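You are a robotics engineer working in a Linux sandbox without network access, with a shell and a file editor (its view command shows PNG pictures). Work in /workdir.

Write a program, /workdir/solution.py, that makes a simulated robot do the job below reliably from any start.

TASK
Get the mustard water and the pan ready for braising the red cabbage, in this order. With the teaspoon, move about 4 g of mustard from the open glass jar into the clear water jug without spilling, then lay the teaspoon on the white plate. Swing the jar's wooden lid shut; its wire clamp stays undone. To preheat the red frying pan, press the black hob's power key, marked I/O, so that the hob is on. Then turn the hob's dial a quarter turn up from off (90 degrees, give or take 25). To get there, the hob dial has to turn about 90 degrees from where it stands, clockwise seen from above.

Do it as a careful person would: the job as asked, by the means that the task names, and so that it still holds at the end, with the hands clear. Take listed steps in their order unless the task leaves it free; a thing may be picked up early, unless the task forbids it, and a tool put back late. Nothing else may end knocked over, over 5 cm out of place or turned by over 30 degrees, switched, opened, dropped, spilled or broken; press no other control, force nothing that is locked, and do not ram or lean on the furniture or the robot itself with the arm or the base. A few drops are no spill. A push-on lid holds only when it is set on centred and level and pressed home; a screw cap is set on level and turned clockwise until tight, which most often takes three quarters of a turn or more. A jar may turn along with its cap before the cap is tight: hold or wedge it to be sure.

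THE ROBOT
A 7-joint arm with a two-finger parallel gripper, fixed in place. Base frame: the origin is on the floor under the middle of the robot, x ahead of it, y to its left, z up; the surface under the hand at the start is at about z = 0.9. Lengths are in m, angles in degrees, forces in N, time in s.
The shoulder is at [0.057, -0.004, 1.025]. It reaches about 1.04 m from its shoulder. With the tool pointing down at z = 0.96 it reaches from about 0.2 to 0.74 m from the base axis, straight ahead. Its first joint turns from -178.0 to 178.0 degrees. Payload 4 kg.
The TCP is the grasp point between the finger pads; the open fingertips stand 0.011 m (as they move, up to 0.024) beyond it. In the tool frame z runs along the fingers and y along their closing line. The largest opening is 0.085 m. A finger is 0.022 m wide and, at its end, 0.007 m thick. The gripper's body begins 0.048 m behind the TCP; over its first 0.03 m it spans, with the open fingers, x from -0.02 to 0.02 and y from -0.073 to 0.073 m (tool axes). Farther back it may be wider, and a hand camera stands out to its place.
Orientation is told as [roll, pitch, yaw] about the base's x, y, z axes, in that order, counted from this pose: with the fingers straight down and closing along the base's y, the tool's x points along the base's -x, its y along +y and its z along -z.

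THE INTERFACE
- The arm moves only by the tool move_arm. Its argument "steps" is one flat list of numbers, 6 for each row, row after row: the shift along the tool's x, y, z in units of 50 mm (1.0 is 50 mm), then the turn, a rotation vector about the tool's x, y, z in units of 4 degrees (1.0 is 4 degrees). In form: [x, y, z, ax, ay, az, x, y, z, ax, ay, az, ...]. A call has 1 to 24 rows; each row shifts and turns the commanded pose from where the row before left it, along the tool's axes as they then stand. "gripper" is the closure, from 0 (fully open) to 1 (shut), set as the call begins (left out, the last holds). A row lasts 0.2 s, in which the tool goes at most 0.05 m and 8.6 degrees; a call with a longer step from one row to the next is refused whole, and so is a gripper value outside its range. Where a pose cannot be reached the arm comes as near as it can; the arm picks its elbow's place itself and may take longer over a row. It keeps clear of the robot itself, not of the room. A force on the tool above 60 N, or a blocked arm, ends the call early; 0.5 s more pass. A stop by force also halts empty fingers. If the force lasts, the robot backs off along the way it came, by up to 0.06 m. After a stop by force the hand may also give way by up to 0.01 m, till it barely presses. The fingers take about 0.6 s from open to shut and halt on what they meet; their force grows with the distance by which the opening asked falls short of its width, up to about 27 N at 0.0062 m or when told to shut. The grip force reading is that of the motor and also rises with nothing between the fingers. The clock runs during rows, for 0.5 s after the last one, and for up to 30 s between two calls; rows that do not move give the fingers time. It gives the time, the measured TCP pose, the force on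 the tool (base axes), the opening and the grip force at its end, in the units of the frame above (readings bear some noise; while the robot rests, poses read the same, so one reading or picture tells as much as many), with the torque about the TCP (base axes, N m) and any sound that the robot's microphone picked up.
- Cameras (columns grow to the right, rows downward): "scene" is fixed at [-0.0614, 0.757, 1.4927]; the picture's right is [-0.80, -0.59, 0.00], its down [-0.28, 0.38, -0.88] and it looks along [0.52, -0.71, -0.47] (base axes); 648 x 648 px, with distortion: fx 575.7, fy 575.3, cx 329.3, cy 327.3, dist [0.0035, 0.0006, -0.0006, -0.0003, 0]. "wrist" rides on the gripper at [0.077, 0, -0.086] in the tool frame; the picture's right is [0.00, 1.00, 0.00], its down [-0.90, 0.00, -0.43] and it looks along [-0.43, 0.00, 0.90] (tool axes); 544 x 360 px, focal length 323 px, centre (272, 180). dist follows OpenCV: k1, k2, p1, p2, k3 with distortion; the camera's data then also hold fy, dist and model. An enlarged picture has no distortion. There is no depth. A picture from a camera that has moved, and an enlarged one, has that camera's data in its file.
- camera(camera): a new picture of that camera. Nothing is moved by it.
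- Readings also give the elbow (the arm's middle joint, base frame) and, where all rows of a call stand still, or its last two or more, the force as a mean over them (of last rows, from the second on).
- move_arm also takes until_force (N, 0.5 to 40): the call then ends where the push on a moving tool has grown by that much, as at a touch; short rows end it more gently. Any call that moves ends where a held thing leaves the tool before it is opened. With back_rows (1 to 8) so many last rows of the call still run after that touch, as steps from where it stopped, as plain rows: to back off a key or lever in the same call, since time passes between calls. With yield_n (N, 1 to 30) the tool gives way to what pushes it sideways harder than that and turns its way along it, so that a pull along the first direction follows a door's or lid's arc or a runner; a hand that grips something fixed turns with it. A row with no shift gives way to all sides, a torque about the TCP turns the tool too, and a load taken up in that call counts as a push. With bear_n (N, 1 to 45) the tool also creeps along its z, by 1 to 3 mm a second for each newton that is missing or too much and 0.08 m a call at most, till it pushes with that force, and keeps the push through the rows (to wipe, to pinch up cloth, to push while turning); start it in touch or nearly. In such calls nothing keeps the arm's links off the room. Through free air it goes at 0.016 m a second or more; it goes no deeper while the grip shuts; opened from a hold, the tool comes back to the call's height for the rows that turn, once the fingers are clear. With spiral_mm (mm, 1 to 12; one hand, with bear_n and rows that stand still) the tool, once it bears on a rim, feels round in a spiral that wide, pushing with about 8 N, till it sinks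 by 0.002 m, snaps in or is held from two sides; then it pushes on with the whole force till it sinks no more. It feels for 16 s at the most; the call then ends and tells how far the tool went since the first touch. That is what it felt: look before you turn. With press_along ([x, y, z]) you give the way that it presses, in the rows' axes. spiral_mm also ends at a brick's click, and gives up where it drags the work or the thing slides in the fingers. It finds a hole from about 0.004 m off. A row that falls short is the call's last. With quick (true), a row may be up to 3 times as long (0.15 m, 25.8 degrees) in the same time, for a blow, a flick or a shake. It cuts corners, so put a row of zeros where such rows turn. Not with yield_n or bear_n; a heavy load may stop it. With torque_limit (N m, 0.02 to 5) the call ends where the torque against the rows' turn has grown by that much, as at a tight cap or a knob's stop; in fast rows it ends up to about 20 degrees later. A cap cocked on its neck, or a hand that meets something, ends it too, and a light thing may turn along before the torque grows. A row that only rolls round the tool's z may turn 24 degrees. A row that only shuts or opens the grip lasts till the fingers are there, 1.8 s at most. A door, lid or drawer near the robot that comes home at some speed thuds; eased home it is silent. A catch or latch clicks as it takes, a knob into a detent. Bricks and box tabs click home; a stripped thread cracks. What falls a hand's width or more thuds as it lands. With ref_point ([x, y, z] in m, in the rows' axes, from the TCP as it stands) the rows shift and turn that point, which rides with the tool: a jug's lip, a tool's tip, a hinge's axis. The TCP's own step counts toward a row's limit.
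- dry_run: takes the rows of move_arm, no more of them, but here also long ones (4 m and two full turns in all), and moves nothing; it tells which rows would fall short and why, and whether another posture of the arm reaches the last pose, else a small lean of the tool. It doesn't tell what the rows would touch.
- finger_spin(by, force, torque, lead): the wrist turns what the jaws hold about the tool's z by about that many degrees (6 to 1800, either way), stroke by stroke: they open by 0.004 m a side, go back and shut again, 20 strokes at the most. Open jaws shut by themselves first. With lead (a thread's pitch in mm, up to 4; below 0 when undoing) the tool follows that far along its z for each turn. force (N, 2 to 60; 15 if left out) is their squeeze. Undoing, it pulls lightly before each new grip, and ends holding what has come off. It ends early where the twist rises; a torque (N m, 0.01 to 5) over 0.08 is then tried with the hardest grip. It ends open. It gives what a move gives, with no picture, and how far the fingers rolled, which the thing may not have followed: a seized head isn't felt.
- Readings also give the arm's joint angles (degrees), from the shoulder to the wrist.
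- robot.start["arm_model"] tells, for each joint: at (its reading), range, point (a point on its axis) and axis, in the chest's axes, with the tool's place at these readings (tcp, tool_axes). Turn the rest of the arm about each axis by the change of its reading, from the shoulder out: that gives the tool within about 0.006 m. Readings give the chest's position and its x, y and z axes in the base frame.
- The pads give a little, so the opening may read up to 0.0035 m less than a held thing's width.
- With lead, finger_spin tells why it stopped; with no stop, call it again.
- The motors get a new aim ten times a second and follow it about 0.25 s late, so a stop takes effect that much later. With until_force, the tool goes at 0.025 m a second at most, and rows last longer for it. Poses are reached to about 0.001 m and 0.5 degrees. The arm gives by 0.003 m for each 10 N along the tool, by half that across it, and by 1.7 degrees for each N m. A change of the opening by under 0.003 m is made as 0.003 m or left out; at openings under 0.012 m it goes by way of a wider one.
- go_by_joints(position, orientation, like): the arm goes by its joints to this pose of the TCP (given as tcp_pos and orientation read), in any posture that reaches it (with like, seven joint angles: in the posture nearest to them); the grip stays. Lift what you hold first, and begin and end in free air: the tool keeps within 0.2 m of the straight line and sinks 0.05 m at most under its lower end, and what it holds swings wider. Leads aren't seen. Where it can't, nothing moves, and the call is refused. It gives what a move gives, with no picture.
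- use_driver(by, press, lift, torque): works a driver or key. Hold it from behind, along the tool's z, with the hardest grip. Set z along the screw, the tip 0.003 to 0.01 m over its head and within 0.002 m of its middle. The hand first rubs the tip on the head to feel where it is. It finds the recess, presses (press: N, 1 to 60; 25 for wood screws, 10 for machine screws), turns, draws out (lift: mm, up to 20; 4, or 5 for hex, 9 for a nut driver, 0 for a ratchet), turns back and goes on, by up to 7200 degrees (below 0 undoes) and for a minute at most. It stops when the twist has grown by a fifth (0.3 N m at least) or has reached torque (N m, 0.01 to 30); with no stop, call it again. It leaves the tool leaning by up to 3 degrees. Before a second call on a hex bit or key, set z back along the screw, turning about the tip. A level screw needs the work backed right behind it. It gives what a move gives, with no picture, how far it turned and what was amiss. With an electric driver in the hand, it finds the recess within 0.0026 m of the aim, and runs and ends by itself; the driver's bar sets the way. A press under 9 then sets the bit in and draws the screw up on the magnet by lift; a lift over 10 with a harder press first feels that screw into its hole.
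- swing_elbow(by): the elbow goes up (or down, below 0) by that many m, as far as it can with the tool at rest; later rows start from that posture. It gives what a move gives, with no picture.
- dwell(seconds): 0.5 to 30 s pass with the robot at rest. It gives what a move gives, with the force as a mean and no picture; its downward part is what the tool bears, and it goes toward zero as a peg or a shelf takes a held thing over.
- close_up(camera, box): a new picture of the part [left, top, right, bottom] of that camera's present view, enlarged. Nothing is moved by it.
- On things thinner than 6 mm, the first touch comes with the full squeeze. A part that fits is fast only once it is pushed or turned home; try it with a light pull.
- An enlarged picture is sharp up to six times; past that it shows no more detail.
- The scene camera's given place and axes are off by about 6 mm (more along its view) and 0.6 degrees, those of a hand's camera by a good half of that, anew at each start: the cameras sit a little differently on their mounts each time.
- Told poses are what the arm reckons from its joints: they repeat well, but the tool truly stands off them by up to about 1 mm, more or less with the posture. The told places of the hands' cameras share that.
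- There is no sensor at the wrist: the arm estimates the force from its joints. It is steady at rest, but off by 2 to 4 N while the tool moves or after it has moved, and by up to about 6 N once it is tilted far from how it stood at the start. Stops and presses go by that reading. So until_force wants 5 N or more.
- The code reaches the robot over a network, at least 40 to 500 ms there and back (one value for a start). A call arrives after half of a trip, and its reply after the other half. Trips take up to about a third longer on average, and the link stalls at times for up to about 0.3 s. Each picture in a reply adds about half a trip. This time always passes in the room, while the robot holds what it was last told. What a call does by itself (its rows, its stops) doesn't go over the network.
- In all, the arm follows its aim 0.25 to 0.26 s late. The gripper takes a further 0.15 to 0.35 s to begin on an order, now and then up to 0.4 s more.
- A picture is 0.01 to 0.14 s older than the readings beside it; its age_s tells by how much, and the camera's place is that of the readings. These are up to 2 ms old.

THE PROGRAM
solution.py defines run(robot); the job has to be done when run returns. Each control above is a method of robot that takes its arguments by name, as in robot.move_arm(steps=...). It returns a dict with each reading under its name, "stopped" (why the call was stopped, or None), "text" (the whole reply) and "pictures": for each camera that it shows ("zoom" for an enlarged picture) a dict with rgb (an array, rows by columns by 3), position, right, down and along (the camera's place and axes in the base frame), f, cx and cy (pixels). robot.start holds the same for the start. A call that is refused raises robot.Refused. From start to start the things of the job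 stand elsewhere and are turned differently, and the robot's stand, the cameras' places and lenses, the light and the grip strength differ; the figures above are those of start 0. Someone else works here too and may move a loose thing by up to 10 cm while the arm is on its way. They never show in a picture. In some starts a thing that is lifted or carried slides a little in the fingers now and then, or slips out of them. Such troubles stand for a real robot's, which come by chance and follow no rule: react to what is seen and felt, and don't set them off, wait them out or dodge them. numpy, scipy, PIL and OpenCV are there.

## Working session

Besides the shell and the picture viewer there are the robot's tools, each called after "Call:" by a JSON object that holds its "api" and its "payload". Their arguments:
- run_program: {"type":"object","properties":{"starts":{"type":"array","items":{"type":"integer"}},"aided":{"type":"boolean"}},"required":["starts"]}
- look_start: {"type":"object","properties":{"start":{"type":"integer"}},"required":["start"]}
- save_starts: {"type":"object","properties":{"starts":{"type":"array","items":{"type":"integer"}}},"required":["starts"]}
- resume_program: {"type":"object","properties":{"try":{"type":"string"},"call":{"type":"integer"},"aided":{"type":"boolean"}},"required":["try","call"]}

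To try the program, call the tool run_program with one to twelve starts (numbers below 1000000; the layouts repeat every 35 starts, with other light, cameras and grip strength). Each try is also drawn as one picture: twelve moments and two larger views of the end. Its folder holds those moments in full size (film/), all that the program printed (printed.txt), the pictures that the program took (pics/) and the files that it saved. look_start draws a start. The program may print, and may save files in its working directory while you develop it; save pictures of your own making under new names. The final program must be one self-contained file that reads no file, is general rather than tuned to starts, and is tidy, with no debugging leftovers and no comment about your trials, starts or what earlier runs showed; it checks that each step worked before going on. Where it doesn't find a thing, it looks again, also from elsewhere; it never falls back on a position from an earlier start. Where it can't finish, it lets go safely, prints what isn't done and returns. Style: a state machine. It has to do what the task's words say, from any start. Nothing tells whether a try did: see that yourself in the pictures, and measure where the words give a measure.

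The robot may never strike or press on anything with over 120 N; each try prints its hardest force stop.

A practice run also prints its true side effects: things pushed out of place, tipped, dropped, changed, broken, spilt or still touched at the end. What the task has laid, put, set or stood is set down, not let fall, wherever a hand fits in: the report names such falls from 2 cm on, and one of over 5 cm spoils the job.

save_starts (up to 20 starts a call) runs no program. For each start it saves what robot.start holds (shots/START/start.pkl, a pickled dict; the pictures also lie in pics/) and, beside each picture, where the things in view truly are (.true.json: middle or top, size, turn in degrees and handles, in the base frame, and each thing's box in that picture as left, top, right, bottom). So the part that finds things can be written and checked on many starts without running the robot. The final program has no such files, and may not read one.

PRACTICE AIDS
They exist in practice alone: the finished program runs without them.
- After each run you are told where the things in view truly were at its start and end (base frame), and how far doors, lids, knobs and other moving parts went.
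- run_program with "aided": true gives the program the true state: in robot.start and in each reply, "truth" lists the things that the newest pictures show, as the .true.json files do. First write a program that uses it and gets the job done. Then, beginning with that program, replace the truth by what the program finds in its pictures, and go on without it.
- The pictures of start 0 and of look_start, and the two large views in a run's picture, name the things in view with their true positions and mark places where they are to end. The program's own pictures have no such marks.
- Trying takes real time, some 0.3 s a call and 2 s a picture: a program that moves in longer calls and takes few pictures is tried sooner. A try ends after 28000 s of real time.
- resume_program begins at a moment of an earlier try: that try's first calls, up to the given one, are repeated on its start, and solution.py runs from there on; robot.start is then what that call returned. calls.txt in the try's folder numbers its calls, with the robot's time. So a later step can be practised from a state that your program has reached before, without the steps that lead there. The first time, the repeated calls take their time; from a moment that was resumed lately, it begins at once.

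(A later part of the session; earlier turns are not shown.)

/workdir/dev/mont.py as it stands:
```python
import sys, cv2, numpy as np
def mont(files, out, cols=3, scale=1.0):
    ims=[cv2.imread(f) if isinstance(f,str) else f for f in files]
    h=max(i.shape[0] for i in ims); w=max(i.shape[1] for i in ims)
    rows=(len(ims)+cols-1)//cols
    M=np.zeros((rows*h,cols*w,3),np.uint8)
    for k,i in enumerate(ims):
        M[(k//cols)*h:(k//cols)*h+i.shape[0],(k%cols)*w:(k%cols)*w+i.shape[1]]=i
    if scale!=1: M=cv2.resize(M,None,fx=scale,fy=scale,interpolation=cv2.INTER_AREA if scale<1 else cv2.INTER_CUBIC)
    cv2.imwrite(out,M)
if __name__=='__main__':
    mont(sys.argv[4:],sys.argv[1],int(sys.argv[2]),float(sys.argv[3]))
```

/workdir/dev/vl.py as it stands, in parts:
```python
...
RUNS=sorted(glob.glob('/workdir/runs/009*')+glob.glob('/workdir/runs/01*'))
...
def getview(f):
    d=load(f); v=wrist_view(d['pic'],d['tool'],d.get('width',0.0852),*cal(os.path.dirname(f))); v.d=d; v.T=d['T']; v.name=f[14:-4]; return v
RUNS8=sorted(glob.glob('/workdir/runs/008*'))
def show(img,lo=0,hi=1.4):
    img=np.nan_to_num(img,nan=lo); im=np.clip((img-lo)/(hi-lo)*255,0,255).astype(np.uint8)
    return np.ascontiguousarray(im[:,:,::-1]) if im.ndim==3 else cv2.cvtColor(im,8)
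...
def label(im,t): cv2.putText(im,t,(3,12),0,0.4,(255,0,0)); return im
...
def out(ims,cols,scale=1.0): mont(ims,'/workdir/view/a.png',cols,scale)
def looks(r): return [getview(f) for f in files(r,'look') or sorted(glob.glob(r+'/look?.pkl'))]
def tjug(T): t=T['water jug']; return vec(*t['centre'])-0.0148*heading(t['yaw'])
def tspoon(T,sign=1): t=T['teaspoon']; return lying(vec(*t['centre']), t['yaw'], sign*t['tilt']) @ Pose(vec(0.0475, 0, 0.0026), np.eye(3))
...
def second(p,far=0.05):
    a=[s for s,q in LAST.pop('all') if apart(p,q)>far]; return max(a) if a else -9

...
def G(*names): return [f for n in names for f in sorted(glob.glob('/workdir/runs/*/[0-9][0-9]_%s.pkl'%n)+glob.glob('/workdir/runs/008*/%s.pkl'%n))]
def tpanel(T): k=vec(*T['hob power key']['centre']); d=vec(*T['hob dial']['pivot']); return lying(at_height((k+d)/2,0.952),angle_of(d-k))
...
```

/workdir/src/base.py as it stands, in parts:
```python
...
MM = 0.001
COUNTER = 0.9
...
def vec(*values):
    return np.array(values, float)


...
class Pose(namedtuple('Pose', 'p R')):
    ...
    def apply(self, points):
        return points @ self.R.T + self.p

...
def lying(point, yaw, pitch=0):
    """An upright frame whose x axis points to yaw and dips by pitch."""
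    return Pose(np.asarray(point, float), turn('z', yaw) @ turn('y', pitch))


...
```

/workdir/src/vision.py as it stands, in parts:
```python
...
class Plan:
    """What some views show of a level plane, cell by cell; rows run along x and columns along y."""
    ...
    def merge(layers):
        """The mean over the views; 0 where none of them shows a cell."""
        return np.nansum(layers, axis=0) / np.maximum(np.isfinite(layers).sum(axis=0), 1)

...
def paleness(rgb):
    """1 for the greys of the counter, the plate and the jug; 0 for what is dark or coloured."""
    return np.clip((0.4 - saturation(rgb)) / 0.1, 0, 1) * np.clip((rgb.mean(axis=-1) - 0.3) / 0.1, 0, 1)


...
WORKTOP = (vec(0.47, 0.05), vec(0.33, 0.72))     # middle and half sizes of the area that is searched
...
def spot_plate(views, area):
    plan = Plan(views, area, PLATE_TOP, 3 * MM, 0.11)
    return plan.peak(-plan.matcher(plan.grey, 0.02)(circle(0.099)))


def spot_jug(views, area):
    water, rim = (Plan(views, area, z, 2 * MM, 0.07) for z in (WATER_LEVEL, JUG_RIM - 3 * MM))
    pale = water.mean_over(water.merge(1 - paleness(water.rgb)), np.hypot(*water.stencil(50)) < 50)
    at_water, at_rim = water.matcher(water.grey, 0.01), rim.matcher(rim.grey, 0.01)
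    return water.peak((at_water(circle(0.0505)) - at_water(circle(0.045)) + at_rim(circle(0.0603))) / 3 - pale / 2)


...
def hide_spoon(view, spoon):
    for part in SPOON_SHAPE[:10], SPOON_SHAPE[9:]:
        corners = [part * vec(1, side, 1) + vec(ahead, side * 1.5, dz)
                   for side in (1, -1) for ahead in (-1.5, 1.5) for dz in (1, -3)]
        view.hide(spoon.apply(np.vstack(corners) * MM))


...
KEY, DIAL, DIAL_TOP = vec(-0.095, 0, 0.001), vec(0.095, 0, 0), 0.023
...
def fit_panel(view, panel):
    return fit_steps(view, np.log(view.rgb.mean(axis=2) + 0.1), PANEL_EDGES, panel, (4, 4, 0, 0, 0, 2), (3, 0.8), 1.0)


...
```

```bash
cd /workdir && cat dev/a1.py; cat dev/vl.py
```

```text
import pickle, json
np.set_printoptions(precision=4, suppress=True, linewidth=200)
BOWL_HEIGHT = 9.6 * MM
JAR_RIM, JUG_RIM, PLATE_TOP, PANEL = COUNTER + 0.113, COUNTER + 0.145, COUNTER + 0.02, COUNTER + 0.052
SIGHT = vec(-np.sin(np.radians(LENS_TILT)), 0, np.cos(np.radians(LENS_TILT)))
LOG = open('log.txt', 'w')
def log(*a): print(*a, file=LOG, flush=True)

class Aided:
    def __init__(s, robot):
        s.robot = robot; s.arm = Arm(robot); s.T = {}; s.n = 0; s.lean = 60
        s.learn(robot.start)
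        note = s.arm.note
        def logged(r):
            note(r); log('  t', r['t'], s.arm.pose.p, 'q', r['joint angles'], 'w', r['width'], 'F', r['force'], r['stopped'] or '', [l for l in r['text'].split('\n') if 'heard' in l or 'short' in l] or '')
        s.arm.note = logged
    def learn(s, r):
        for t in r.get('truth') or []:
            old = s.T.get(t['name'])
            if old and apart(vec(*old['centre']), vec(*t['centre'])) > 0.004 and t['name'] != 'teaspoon': log('MOVED', t['name'], old['centre'], t['centre'], old.get('yaw'), t.get('yaw'))
            s.T[t['name']] = t
    def snap(s, name, point=None, size=None, cam='wrist'):
        if point is None: r = s.robot.camera(camera=cam); pic = r['pictures'][cam]
        else:
            if cam == 'wrist':
                tool = s.arm.pose; c = tool.inverse().apply(point) - LENS
                z = c @ SIGHT; u = 272 + 323.4 * c[1] / z; v = 180 + 323.4 * (c @ vec(-SIGHT[2], 0, SIGHT[0])) / z
                h = min(180, max(30, size / 2 * 323.4 / z)); w = h * 544 / 360
                u = np.clip(u, w, 544 - w); v = np.clip(v, h, 360 - h)
            else:
                c = s.robot.start['pictures']['scene']; d = point - c['position']; z = d @ c['along']
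                u = c['cx'] + c['f'] * (d @ c['right']) / z; v = c['cy'] + c['f'] * (d @ c['down']) / z; w = h = size / 2 * c['f'] / z
                u = np.clip(u, w, 648 - w); v = np.clip(v, h, 648 - h)
            r = s.robot.close_up(camera=cam, box=[int(u - w), int(v - h), int(u + w), int(v + h)]); pic = r['pictures']['zoom']
        s.learn(r); s.n += 1; name = '%02d_%s' % (s.n, name)
        cv2.imwrite(name + '.png', pic['rgb'][:, :, ::-1])
        pickle.dump(dict(pic=pic, p=s.arm.pose.p, R=s.arm.pose.R, truth=list(s.T.values()), fresh=[t['name'] for t in r.get('truth') or []], width=s.arm.width), open(name + '.pkl', 'wb'))
        log(name, {k: s.T['teaspoon'].get(k) for k in ('centre', 'yaw', 'tilt')} if 'teaspoon' in s.T else '')
    def spoon(s):
        t = s.T['teaspoon']; Q = lying(vec(*t['centre']), t['yaw'], t['tilt'])
        return Q @ Pose(vec(0.0475, 0, 0.0026), np.eye(3))
    def jar(s): t = s.T['clip-top mustard jar']; return lying(at_height(t['centre'], JAR_RIM), t['yaw'])
    def jug(s): return at_height(s.T['water jug']['centre'], JUG_RIM)
    def plate(s): return at_height(s.T['side plate']['centre'], PLATE_TOP)
    def obstacles(s): return [(s.jug(), 0.11), (at_height(s.jar().p, 1.07), 0.1)]
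    def rise(s): s.arm.rise()
    def view(s, point, dist):
        options = [hand(LENS + dist * SIGHT, point, bearing(point), lean) for lean in np.arange(5.5, 60, 2)]
        pose = max(options, key=lambda t: min(s.arm.ease(t), 0.5) - 0.1 * np.linalg.norm(t.R @ SIGHT + UP))
        s.arm.travel(pose)
    def survey(s):
        for az, lean in ((50, 42), (5, 42), (-40, 42), (-40, 24), (5, 24), (50, 24)):
            s.arm.travel(hand(LENS, at_height(SHOULDER + 0.42 * heading(az), 1.45), az, lean)); s.snap('look')
    def grasp_pose(s, spoon): return hand(LOWER_CORNER, spoon.apply(vec(-0.0625, 0, -BOWL_HEIGHT + MM)), spoon.yaw, s.lean)
    def stage(s):
        a = s.arm; sp = s.spoon(); mid = sp.apply(vec(-0.0525, 0, 0)); jar = s.jar().p
        best = None
        for share in np.linspace(0, 1, 9):
            spot = at_height(mid + (jar - mid) * share, mid[2])
            if (share and apart(spot, jar) < 0.22) or (share and apart(spot, s.jug()) < 0.19): continue
            for yaw in range(-180, 180, 10):
                goal = lying(spot + 0.0525 * heading(yaw), yaw)
                score = s.arm.ease(s.grasp_pose(goal), s.obstacles()) - apart(spot, mid) - abs(wrap(yaw - sp.yaw)) / 1000
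                if best is None or score > best[0]: best = score, spot, yaw
        _, spot, yaw = best; by = wrap(yaw - sp.yaw); log('stage', mid, sp.yaw, '->', best)
        first = min((sp.yaw, sp.yaw + 180), key=lambda h: max(abs(wrap(h - bearing(mid))), abs(wrap(h + by - bearing(spot)))) + 500 * (abs(wrap(h - bearing(mid)) + by - wrap(bearing(spot) - bearing(mid))) > 170))
        pick = hand(FINGERTIP, at_height(mid, COUNTER + 2 * MM), first, 0); put = hand(FINGERTIP, at_height(spot, COUNTER + 2 * MM), first + by, 0)
        a.travel(pick.shifted(0.035 * UP)); s.snap('pick')
        if apart(s.spoon().p, sp.p) > 0.005: log('SPOON MOVED'); s.rise(); return
        a.move(pick.shifted(0.008 * UP), gripper=0.7); a.touch(-0.015 * UP); z = a.pose.p[2] + 2 * MM; log('touch', a.pose.p[2] - 0.924)
        a.move(a.pose.shifted(2 * MM * UP)); a.grip(1.0); a.move(a.pose.shifted(0.015 * UP), step=0.01); s.snap('picked')
        a.follow(a.way_to(Pose(at_height(put.p, z + 0.015), put.R), step=0.02)); s.snap('carried')
        a.move(Pose(at_height(put.p, z), put.R), step=0.005); a.grip(0.7); a.move(a.pose.shifted(0.03 * UP)); a.rise(gripper=0.0)
    def take(s):
        a = s.arm
        for attempt in range(5):
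            mid = s.spoon().apply(vec(-0.0475, 0, 0)); s.view(mid, 0.33); s.snap('spoon'); s.snap('spoon_z', mid, 0.18)
            sp = s.spoon(); g = s.grasp_pose(sp); e = s.arm.ease(g, s.obstacles()); log('ease', e, posture(g))
            if e < 0.3:
                try: s.stage()
                except Trouble as t: log('TROUBLE', t); a.grip(0.7); a.rise(gripper=0.0)
                continue
            a.travel(g.shifted(0.04 * UP)); s.snap('hover')
            if apart(s.spoon().p, sp.p) > 0.005: log('SPOON MOVED'); s.rise(); continue
            a.move(g.shifted(0.007 * UP), gripper=0.7); a.touch(-0.015 * UP); log('touch', a.pose.p - g.p)
            a.move(a.pose.shifted(2 * MM * UP)); a.grip(1.0)
            s.snap('gripped', sp.apply(vec(-0.015, 0, 0)), 0.07)
            s.hold = a.pose.inverse() @ s.spoon(); log('hold', s.hold.p, a.width)
            a.move(a.pose.shifted(0.05 * UP), step=0.015); s.inhand('lifted')
            if a.width > 0.004: return
            a.grip(0); s.rise()
    def inhand(s, name, size=0.07):
        s.snap(name, (s.arm.pose @ s.hold).apply(vec(-0.012, 0, 0)), size)
        rel = (s.arm.pose @ s.hold).inverse() @ s.spoon()
        log('slide', rel.p * 1000, Rotation.from_matrix(rel.R).as_rotvec(degrees=True).round(1))
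    def tool(s, spoon): return spoon @ s.hold.inverse()
    def scoop_way(s, jar, yaw, depth):
        at = lambda x, z, pitch: s.tool(lying(jar + x * MM * heading(yaw) + z * MM * UP, yaw, pitch))
        way = [(4.5, -21, 41), (3, -18, 38), (2, -15, 35), (1.5, -12, 30), (1, -9, 25), (0.5, -6, 20), (0, -3, 15), (0, 2, 11), (-1, 7, 5), (0, 14, 0), (0, 22, 0), (0, 30, 0), (0, 35, 0), (0, 35, 0)]
        return at(0, 35, 38), at(min(4.5, 3.5 * (depth - 10) / 9), -depth, max(38, 38 + (depth - 19) * 1.3)), [at(*w) for w in way if w[1] > 1 - depth]
    def pour_way(s, start, jug, yaw):
        over, tipped = s.tool(lying(jug + 0.04 * UP, yaw)), s.tool(lying(jug - 0.01 * UP, yaw, 75))
        high = Pose(at_height(start.p, max(start.p[2], over.p[2])), start.R)
        return straight(start, high, 0.02, 5) + around(high, over, 0.03, 5, s.hold.p, 0) + straight(over, tipped, 0.03, 8, s.hold.p)
    def plan_pour(s, start, joints, sides=(1, -1)):
        jug = s.jug()
        options = [(min(0.8, s.arm.ease_along(s.pour_way(start, jug, bearing(jug) + side * rel), joints)) - abs(rel - 70) / 500, bearing(jug) + side * rel) for side in sides for rel in (40, 55, 70, 85, 100)]
        return max(options)
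    def plan(s):
        jar = s.jar(); best = None
        for rel in (20, 30, 10, -20, -30):
            yaw = bearing(jar.p) + rel
            if abs(wrap(yaw - jar.yaw - 90)) > 45: continue
            over, deep, out = s.scoop_way(jar.p, yaw, 19)
            qs = s.arm.chain.track(posture(over), [over, deep] + out); e = min(s.arm.chain.ease(q, [(s.jug(), 0.11)]) for q in qs)
            score, jug_yaw = s.plan_pour(out[-1], qs[-1], [np.sign(rel)]); score = min(score, e); log('plan', rel, e, score, jug_yaw - bearing(s.jug()))
            if best is None or score > best[0]: best = score, yaw
            if score > 0.6: break
        return best[1]
    def scoop(s, depth, pause=1.0):
        a = s.arm; s.jar_yaw = yaw = s.plan()
        for k in range(3):
            jar = s.jar(); over, deep, out = s.scoop_way(jar.p, yaw, depth)
            a.travel(over.shifted(0.05 * UP), pivot=s.hold.p); s.snap('before_jar'); s.inhand('before_jar_z', 0.12)
            a.move(over, step=0.015); a.settle(over); s.inhand('over_jar', 0.1)
            if apart(jar.p, s.jar().p) < 0.003: break
        a.move(deep, step=0.006, pivot=s.hold.p); a.wait(pause); s.inhand('dipped', 0.1)
        a.follow(out); a.wait(1.0); s.inhand('scooped', 0.07)
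    def dump(s, k):
        a = s.arm; P = s.jar().p + vec(-0.2, -0.03 + 0.05 * k, 0); yaw = s.jar_yaw + 5
        a.move(a.pose.shifted(0.03 * UP), step=0.01)
        a.move(s.tool(lying(at_height(P, 1.08), yaw, 0)), step=0.015, pivot=s.hold.p); s.inhand('level', 0.07)
        a.move(s.tool(lying(at_height(P, 0.97), yaw, 20)), step=0.015, pivot=s.hold.p)
        a.move(s.tool(lying(at_height(P, 0.95), yaw, 75)), step=0.015, pivot=s.hold.p); a.wait(3)
        s.puddles = getattr(s, 'puddles', []) + [at_height(P, 0.905)]
        a.move(s.tool(lying(at_height(P - 0.05 * heading(yaw), 1.03), yaw, 40)), step=0.025, pivot=s.hold.p); s.snap('puddle', s.puddles[-1], 0.08)
    def pour(s):
        a = s.arm; score, yaw = s.plan_pour(a.pose, a.joints); log('pour plan', score, yaw - bearing(s.jug()))
        a.move(Pose(at_height(a.pose.p, a.pose.p[2] + 0.045), a.pose.R), step=0.01)
        jug = s.jug()
        a.follow(around(a.pose, s.tool(lying(jug + 0.045 * UP, yaw)), 0.018, 3.5, s.hold.p, 0)); s.snap('before_jug')
        for k in range(3):
            jug = s.jug()
            a.move(s.tool(lying(jug + 0.035 * UP, yaw)), step=0.012, pivot=s.hold.p); s.snap('over_jug'); s.inhand('over_jug_z', 0.07)
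            if apart(jug, s.jug()) < 0.005: break
        a.move(s.tool(lying(jug + 0.012 * UP, yaw, 20)), step=0.012, pivot=s.hold.p); s.snap('in_jug')
        a.move(s.tool(lying(jug - 0.01 * UP, yaw, 75)), step=0.015, spin=5, pivot=s.hold.p); a.wait(3); s.inhand('poured', 0.07)
        a.move(s.tool(lying(jug + 0.06 * UP, yaw, 45)), step=0.015, pivot=s.hold.p); s.snap('after_jug')
    def lay(s):
        a = s.arm
        for k in range(3):
            plate = s.plate(); obstacles = s.obstacles() + [(at_height(vec(*s.T['hob power key']['centre']) + vec(0.15, -0.105, 0), 1.04), 0.2)]
            down = lambda yaw, z: s.tool(lying(at_height(plate + 0.0475 * heading(yaw), z), yaw))
            yaw = max(range(-180, 180, 10), key=lambda y: s.arm.ease(down(y, 0.916), obstacles) - abs(wrap(y - bearing(plate))) / 1000); log('lay', yaw, s.arm.ease(down(yaw, 0.916), obstacles))
            a.travel(s.tool(lying(at_height(plate, 1.10), yaw, 35)), 0.04, pivot=s.hold.p); s.snap('before_plate')
            a.move(down(yaw, 0.96), step=0.02, pivot=s.hold.p); s.snap('over_plate'); s.inhand('over_plate_z')
            if apart(plate, s.plate()) < 0.01: break
            a.move(Pose(at_height(a.pose.p, TRAVEL_HEIGHT), a.pose.R))
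        a.move(down(yaw, 0.93), step=0.01); a.touch(-0.025 * UP, 5); log('plate touch', (a.pose @ s.hold).p); s.inhand('on_plate')
        a.move(a.pose.shifted(MM * UP)); a.grip(0.7); a.move(a.pose.shifted(0.03 * UP), step=0.015); a.rise(gripper=0.0)
        s.view(s.plate(), 0.33); s.snap('laid'); s.snap('laid_z', s.plate(), 0.2)
    def lid(s):
        a = s.arm; s.view(s.jar().p, 0.25); s.snap('jar'); s.snap('jar_z', s.jar().p, 0.16); jar = s.jar()
        def at(angle, u=0.05, w=0.038):
            c, sn = np.cos(np.radians(angle)), np.sin(np.radians(angle))
            return hand(vec(0, 0, 0.018), jar.apply(vec(0.0412 - u * c + w * sn, 0, -0.012 + u * sn + w * c)), jar.yaw + 115, 45)
        out = at(150).shifted(0.04 * jar.R[:, 0])
        a.travel(Pose(at_height(out.p, TRAVEL_HEIGHT), out.R)); s.snap('before_lid'); a.move(out, step=0.02, gripper=1.0); s.snap('at_lid'); s.snap('at_lid_s', jar.p, 0.25, 'scene')
        a.move(at(150), step=0.01)
        a.follow([at(angle) for angle in range(145, 20, -6)]); s.snap('pushed_s', jar.p, 0.25, 'scene')
        s.view(s.jar().p, 0.25); a.grip(0.0); s.snap('shut'); s.snap('shut_z', s.jar().p, 0.16); log('lid', s.T['wooden jar lid']['now'])
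    def hob(s):
        a = s.arm; key, dial = vec(*s.T['hob power key']['centre']), vec(*s.T['hob dial']['pivot']); mid = (key + dial) / 2
        s.view(mid, 0.28); s.snap('hob')
        lean = next(l for l in (0, 10, 20, 30) if s.arm.ease(hand(FINGERTIP, key + 0.03 * UP, bearing(key), l)) > 0.3)
        press = hand(FINGERTIP if lean == 0 else LOWER_CORNER, key, bearing(key), lean)
        a.travel(press.shifted(0.06 * UP)); s.snap('over_key'); a.move(press.shifted(0.012 * UP), gripper=1.0); a.touch(-0.02 * UP); a.move(a.pose.shifted(0.03 * UP)); a.rise(gripper=0.0)
        s.view(mid, 0.28); s.snap('hob_on'); s.snap('hob_on_z', mid, 0.08); s.snap('dial_z', dial, 0.08)
        at = lambda by, lean: hand(vec(0, 0, 0.012), dial + 0.018 * UP, bearing(dial) + 45 - by, lean)
        lean = next(l for l in (10, 15, 20, 25, 30, 35, 40) if min(s.arm.ease(at(b, l)) for b in (0, 90)) > 0.4); log('dial lean', lean)
        a.travel(at(0, lean).shifted(0.04 * UP)); s.snap('over_dial'); a.grip(0.35, 1); a.move(at(0, lean), step=0.012); a.grip(1.0); log('dial width', a.width)
        a.follow([at(b, lean) for b in list(range(6, 91, 6)) + [90]]); a.grip(0.35); a.move(a.pose.shifted(0.04 * UP), step=0.015); a.rise(gripper=0.0)
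        s.view(mid, 0.28); s.snap('turned'); s.snap('turned_z', dial, 0.08); log('dial', s.T['hob dial']['now'])
import glob, pickle, time, sys, os
sys.path.insert(0,'/workdir/dev')
from mont import mont
exec(open('/workdir/src/base.py').read()+open('/workdir/src/vision.py').read(), globals())
np.set_printoptions(precision=2, suppress=True, linewidth=200)
def load(f):
    d=pickle.load(open(f,'rb')); d['T']={t['name']:t for t in d['truth']} if d.get('truth') else {}; d['tool']=Pose(d['p'],d['R']); return d
RUNS=sorted(glob.glob('/workdir/runs/009*')+glob.glob('/workdir/runs/01*'))
def files(run,name): return sorted(glob.glob('%s/[0-9][0-9]_%s.pkl'%(run,name)))
CAL={}
def cal(run):
    if run not in CAL:
        fs=files(run,'look') or sorted(glob.glob(run+'/look?.pkl'))
        P=[load(f)['pic']['rgb'] for f in fs]; CAL[run]=calibrate(P), counter_tint(P)
    return CAL[run]
def getview(f):
    d=load(f); v=wrist_view(d['pic'],d['tool'],d.get('width',0.0852),*cal(os.path.dirname(f))); v.d=d; v.T=d['T']; v.name=f[14:-4]; return v
RUNS8=sorted(glob.glob('/workdir/runs/008*'))
def show(img,lo=0,hi=1.4):
    img=np.nan_to_num(img,nan=lo); im=np.clip((img-lo)/(hi-lo)*255,0,255).astype(np.uint8)
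    return np.ascontiguousarray(im[:,:,::-1]) if im.ndim==3 else cv2.cvtColor(im,8)
def dots(im,uv,c=(0,0,255),r=0):
    for u in np.reshape(uv,(-1,2)):
        if np.isfinite(u).all(): cv2.circle(im,(int(round(u[0])),int(round(u[1]))),r,c,-1)
    return im
def label(im,t): cv2.putText(im,t,(3,12),0,0.4,(255,0,0)); return im
def rect(v,img,c,half,res):
    g=np.arange(-half,half,res); P=np.stack(np.broadcast_arrays(c[0]-g[:,None],c[1]-g[None,:],c[2]),-1)
    return v.read(img,v.pixels(P))
def out(ims,cols,scale=1.0): mont(ims,'/workdir/view/a.png',cols,scale)
def looks(r): return [getview(f) for f in files(r,'look') or sorted(glob.glob(r+'/look?.pkl'))]
def tjug(T): t=T['water jug']; return vec(*t['centre'])-0.0148*heading(t['yaw'])
def tspoon(T,sign=1): t=T['teaspoon']; return lying(vec(*t['centre']), t['yaw'], sign*t['tilt']) @ Pose(vec(0.0475, 0, 0.0026), np.eye(3))
LAST={}
_peak=Plan.peak
def peak(self,scores):
    r=_peak(self,scores); far=np.hypot(*(self.points[...,:2]-r[1][:2]).transpose(2,0,1))>0.05
    LAST.setdefault('all',[]).append((r[0],r[1])); LAST['all'].append(_peak(self,np.where(far,scores,-9))); return r
Plan.peak=peak
def second(p,far=0.05):
    a=[s for s,q in LAST.pop('all') if apart(p,q)>far]; return max(a) if a else -9

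def tspoon_signed(T):
    t=T['teaspoon']; S=np.array([-69.5,-55,-40,-25,-10,0,15,20,30,36,44,50,56,62,66,69.5]); H=np.array([1.5,0,1.5,4,7,8.6,11.3,11,4.5,2,.4,0,.6,2.5,5,9.5])
    lo=np.c_[S-47.5,0*S,H-9.6]*MM; hi=SPOON_SHAPE*vec(1,0,1)*MM
    return min((tspoon(T,k) for k in (1,-1)),key=lambda P:abs(P.apply(lo)[:,2].min()-t['foot_top_z'][0])+abs(P.apply(hi)[:,2].max()-t['foot_top_z'][1]))

def G(*names): return [f for n in names for f in sorted(glob.glob('/workdir/runs/*/[0-9][0-9]_%s.pkl'%n)+glob.glob('/workdir/runs/008*/%s.pkl'%n))]
def tpanel(T): k=vec(*T['hob power key']['centre']); d=vec(*T['hob dial']['pivot']); return lying(at_height((k+d)/2,0.952),angle_of(d-k))
def tjar(T): return lying(at_height(T['clip-top mustard jar']['centre'],JAR_RIM),angle_of(T['wooden jar lid']['axis'])-90)
```

View /workdir/start0/pics/000_scene.png

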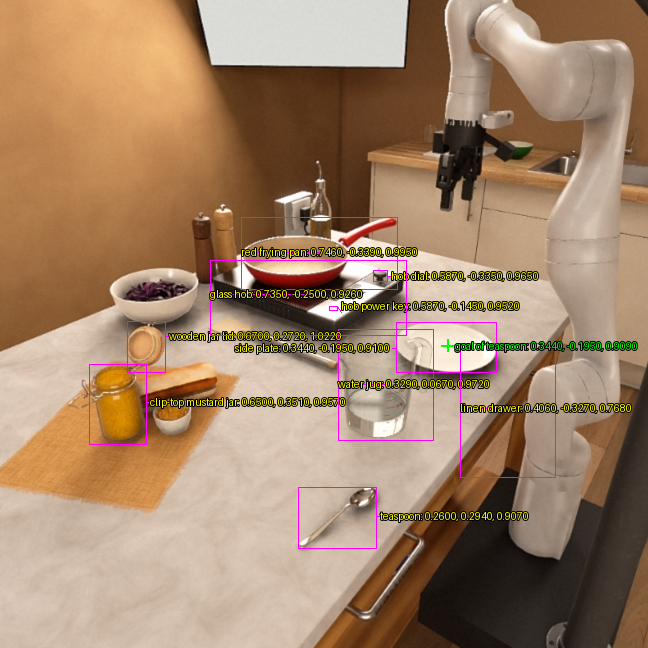

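```bash
cd /workdir && ls . runs shots | head -120; ls runs/011_start4; tail -n 30 runs/011_start4/log.txt; cat runs/011_start4/printed.txt | tail -20; nproc; free -g
```

```text
.:
dev
pics
runs
shots
solution.py
src
start0
view

runs:
002_start0
003_start1
004_start1
005_start1
006_start1
007_start2
008_start0
008_start1
008_start10
008_start11
008_start12
008_start13
008_start17
008_start3
008_start5
009_start0
009_start3
010_start1
010_start2
010_start3
010_start4
010_start5
010_start6
011_start1
011_start10
011_start4
011_start7
011_start8
011_start9

shots:
0
1
10
11
12
13
14
15
16
17
18
19
2
3
4
5
6
7
8
9
01_look.pkl
01_look.png
02_look.pkl
02_look.png
03_look.pkl
03_look.png
04_look.pkl
04_look.png
05_look.pkl
05_look.png
06_look.pkl
06_look.png
07_jug.pkl
07_jug.png
08_jar.pkl
08_jar.png
09_jar_z.pkl
09_jar_z.png
10_spoon.pkl
10_spoon.png
11_spoon_z.pkl
11_spoon_z.png
12_pick.pkl
12_pick.png
13_picked.pkl
13_picked.png
14_carried.pkl
14_carried.png
15_spoon.pkl
15_spoon.png
16_spoon_z.pkl
16_spoon_z.png
17_hover.pkl
17_hover.png
18_gripped.pkl
18_gripped.png
19_lifted.pkl
19_lifted.png
20_before_jar.pkl
20_before_jar.png
21_before_jar_z.pkl
21_before_jar_z.png
22_over_jar.pkl
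22_over_jar.png
23_dipped.pkl
23_dipped.png
24_scooped.pkl
24_scooped.png
25_level.pkl
25_level.png
26_puddle.pkl
26_puddle.png
27_before_jar.pkl
27_before_jar.png
28_before_jar_z.pkl
28_before_jar_z.png
29_over_jar.pkl
29_over_jar.png
30_dipped.pkl
30_dipped.png
31_scooped.pkl
31_scooped.png
32_level.pkl
32_level.png
33_puddle.pkl
33_puddle.png
34_before_jar.pkl
34_before_jar.png
35_before_jar_z.pkl
35_before_jar_z.png
36_over_jar.pkl
36_over_jar.png
37_dipped.pkl
37_dipped.png
38_scooped.pkl
38_scooped.png
39_level.pkl
39_level.png
40_puddle.pkl
40_puddle.png
calls.txt
film
film.png
log.txt
pics
printed.txt
solution.py
plan 20 0.6610830846346663 0.6610830846346663 70.0
  t 154.2 [0.3965 0.3306 1.11  ] q [39.4, 5.0, 0.8, 94.9, -10.5, 56.8, 24.7] w 0.0072 F [0.0, 0.6, -1.4]  
  t 156.4 [0.6184 0.3562 1.1555] q [28.3, 32.0, 3.5, 49.0, -15.0, 75.2, 29.7] w 0.0072 F [0.2, 0.8, 1.2]  
34_before_jar {'centre': [0.629, 0.37, 1.125], 'yaw': 55.0, 'tilt': 34}
35_before_jar_z {'centre': [0.628, 0.37, 1.125], 'yaw': 55.0, 'tilt': 34}
slide [-1.0985  0.1074  3.2759] [-0.3 -3.9  0.5]
  t 158.1 [0.617  0.3545 1.1058] q [29.4, 31.2, 5.3, 59.4, -16.9, 66.3, 32.5] w 0.0072 F [0.3, 0.2, 0.9]  
  t 159.1 [0.6174 0.3552 1.1067] q [29.4, 31.3, 5.3, 59.1, -16.9, 66.6, 32.4] w 0.0072 F [1.1, -2.1, 0.0]  
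36_over_jar {'centre': [0.628, 0.369, 1.076], 'yaw': 55.0, 'tilt': 34}
slide [-0.4898 -0.5627  3.7544] [-0.6 -4.1  0.6]
  t 162.4 [0.6238 0.3638 1.0526] q [31.9, 37.4, 6.5, 55.6, -13.7, 68.8, 29.9] w 0.0072 F [-1.2, 0.6, 1.5]  
  t 165.9 [0.6238 0.364  1.053 ] q [31.9, 37.4, 6.5, 55.6, -13.7, 68.8, 30.0] w 0.0072 F [-0.8, 0.0, 1.6]  
37_dipped {'centre': [0.633, 0.375, 1.021], 'yaw': 54.0, 'tilt': 40}
slide [-0.5352 -1.1508  4.5675] [ 0.4 -4.4  0.2]
  t 169.7 [0.6043 0.336  1.0595] q [-28.8, 47.4, -73.9, 108.9, -44.4, -9.5, 91.0] w 0.0072 F [0.4, -1.6, -0.1]  
  t 171.2 [0.6043 0.3361 1.0593] q [-28.8, 47.4, -73.9, 108.9, -44.4, -9.5, 91.0] w 0.0072 F [0.4, -1.6, -0.1]  
38_scooped {'centre': [0.624, 0.362, 1.046], 'yaw': 55.0, 'tilt': 6}
slide [-0.274  -1.1201 -4.4838] [-0.2  6.   0.5]
  t 172.9 [0.6042 0.3355 1.0898] q [-28.8, 40.6, -70.8, 106.5, -47.5, -2.9, 88.9] w 0.0072 F [0.1, -1.2, -0.9]  
  t 176.6 [0.4089 0.4017 1.0912] q [-26.0, 36.5, -92.9, 128.2, -48.5, -28.5, 76.5] w 0.0072 F [1.1, 0.2, 0.2]  
39_level {'centre': [0.426, 0.43, 1.078], 'yaw': 60.0, 'tilt': 6}
slide [ 0.2889 -0.075  -4.2459] [-0.1  5.9  0.8]
  t 179.6 [0.414  0.4098 1.0082] q [-6.0, 25.5, -64.2, 117.6, -106.6, -13.9, 125.8] w 0.0072 F [-1.1, -0.1, 0.6]  
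  t 182.6 [0.4435 0.4611 1.029 ] q [42.0, 61.4, -66.4, 22.3, -122.8, -117.6, 175.3] w 0.0072 F [0.4, 1.4, 0.4]  
  t 186.2 [0.4437 0.4611 1.029 ] q [42.0, 61.4, -66.4, 22.4, -122.7, -117.5, 175.2] w 0.0072 F [0.3, 1.5, 0.3]  
  t 188.2 [0.3988 0.3822 1.092 ] q [-6.6, 38.8, -93.3, 89.5, -130.2, -70.6, 152.5] w 0.0072 F [0.1, 1.3, -1.0]  
40_puddle {'centre': [0.407, 0.396, 1.06], 'yaw': 60.0, 'tilt': 37}
lay 70 0.6564739568587663
  t 189.5 [0.3989 0.3828 1.1501] q [-5.4, 36.0, -94.8, 80.1, -134.0, -78.1, 157.1] w 0.0072 F [0.9, 0.2, -0.9]  
  t 190.7 [0.3983 0.3819 1.1996] q [-2.6, 34.2, -95.3, 70.8, -135.3, -85.6, 160.3] w 0.0072 F [-0.9, 0.7, 0.1]  
Refused('it found no way there; nothing moved')
2
               total        used        free      shared  buff/cache   available
Mem:               3           0           3           0           0           3
Swap:              0           0           0
```

```bash
cd /workdir/dev && cat > t40.py <<'E'
from vl import *
ims=[]
for r in RUNS+RUNS8[:6]:
    vs=looks(r)
    plan=Plan(vs,WORKTOP,COUNTER,5*MM,0.05)
    pale=plan.merge(paleness(plan.rgb))
    free=ndimage.gaussian_filter(pale,2.5)>0.6
    d=ndimage.distance_transform_edt(np.pad(free,1))[1:-1,1:-1]*5
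    im=show(plan.merge(plan.rgb)); im[~free]=im[~free]//3; im[d>90,1]=255
    ims.append(label(np.ascontiguousarray(im[::-1,::-1]),r[14:]))
out(ims,4,1.0)
E
python t40.py
cat > t41.py <<'E'
from vl import *
for f in G('before_jug','over_jug','after_jug'):
    v=getview(f); T=v.T; sp=tspoon(T); hide_spoon(v,sp); j=tjug(T)
    s,p=spot_jug([v],(j+vec(0.03,-0.02,0),0.13)); print(v.name,'%.2f'%s,((p-j)[:2]*1000).round(1),'second %.2f'%second(p,0.03))
for f in G('over_key','over_dial'):
    v=getview(f); P=tpanel(v.T); s,Q=fit_panel(v,P@lying(vec(0.002,-0.002,0),1)); print(v.name,'%.2f'%s,((Q.apply(KEY if 'key' in f else DIAL)-P.apply(KEY if 'key' in f else DIAL))[:2]*1000).round(1),'bad %.2f'%fit_panel(v,P@lying(vec(0.03,-0.04,0),1))[0])
for f in G('before_plate','over_plate'):
    v=getview(f); T=v.T; sp=tspoon(T); hide_spoon(v,sp); j=vec(*T['side plate']['centre'])
    s,p=spot_plate([v],(j+vec(0.03,-0.02,0),0.13)); print(v.name,'%.2f'%s,((p-j)[:2]*1000).round(1),'second %.2f'%second(p,0.03))
E
python t41.py
```

```text
009_start0/25_before_jug 0.45 [ 0. -2.] second 0.19
009_start3/28_before_jug 0.47 [ 0. -2.] second 0.21
009_start0/26_over_jug 0.45 [0. 0.] second 0.21
009_start3/29_over_jug 0.49 [0. 0.] second 0.18
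009_start0/30_after_jug 0.61 [0. 0.] second 0.20
009_start3/33_after_jug 0.82 [0. 0.] second 0.15
011_start1/56_over_key 0.65 [ 0.4 -0.7] bad 0.17
011_start10/56_over_key 0.64 [-0.1 -0.1] bad 0.17
011_start7/49_over_key 0.69 [-0.8  0.1] bad 0.18
011_start9/49_over_key 0.67 [-0.6 -0.3] bad 0.17
011_start1/60_over_dial 0.59 [0.  0.1] bad 0.11
011_start10/60_over_dial 0.63 [ 0.2 -0.1] bad 0.11
011_start7/53_over_dial 0.56 [-0.3 -0.1] bad 0.12
011_start9/53_over_dial 0.59 [-0.4  0.1] bad 0.12
009_start0/31_before_plate 0.89 [0. 1.] second 0.29
011_start1/41_before_plate 0.89 [0. 1.] second 0.28
011_start10/41_before_plate 0.92 [0. 1.] second 0.28
011_start7/34_before_plate 0.88 [ 0. -2.] second 0.27
011_start9/34_before_plate 0.91 [0. 1.] second 0.30
009_start0/32_over_plate 0.71 [0. 1.] second 0.30
011_start1/42_over_plate 0.83 [0. 1.] second 0.30
011_start10/42_over_plate 0.85 [0. 1.] second 0.32
011_start7/35_over_plate 0.68 [-3.  1.] second 0.28
011_start9/35_over_plate 0.72 [0. 1.] second 0.29
```

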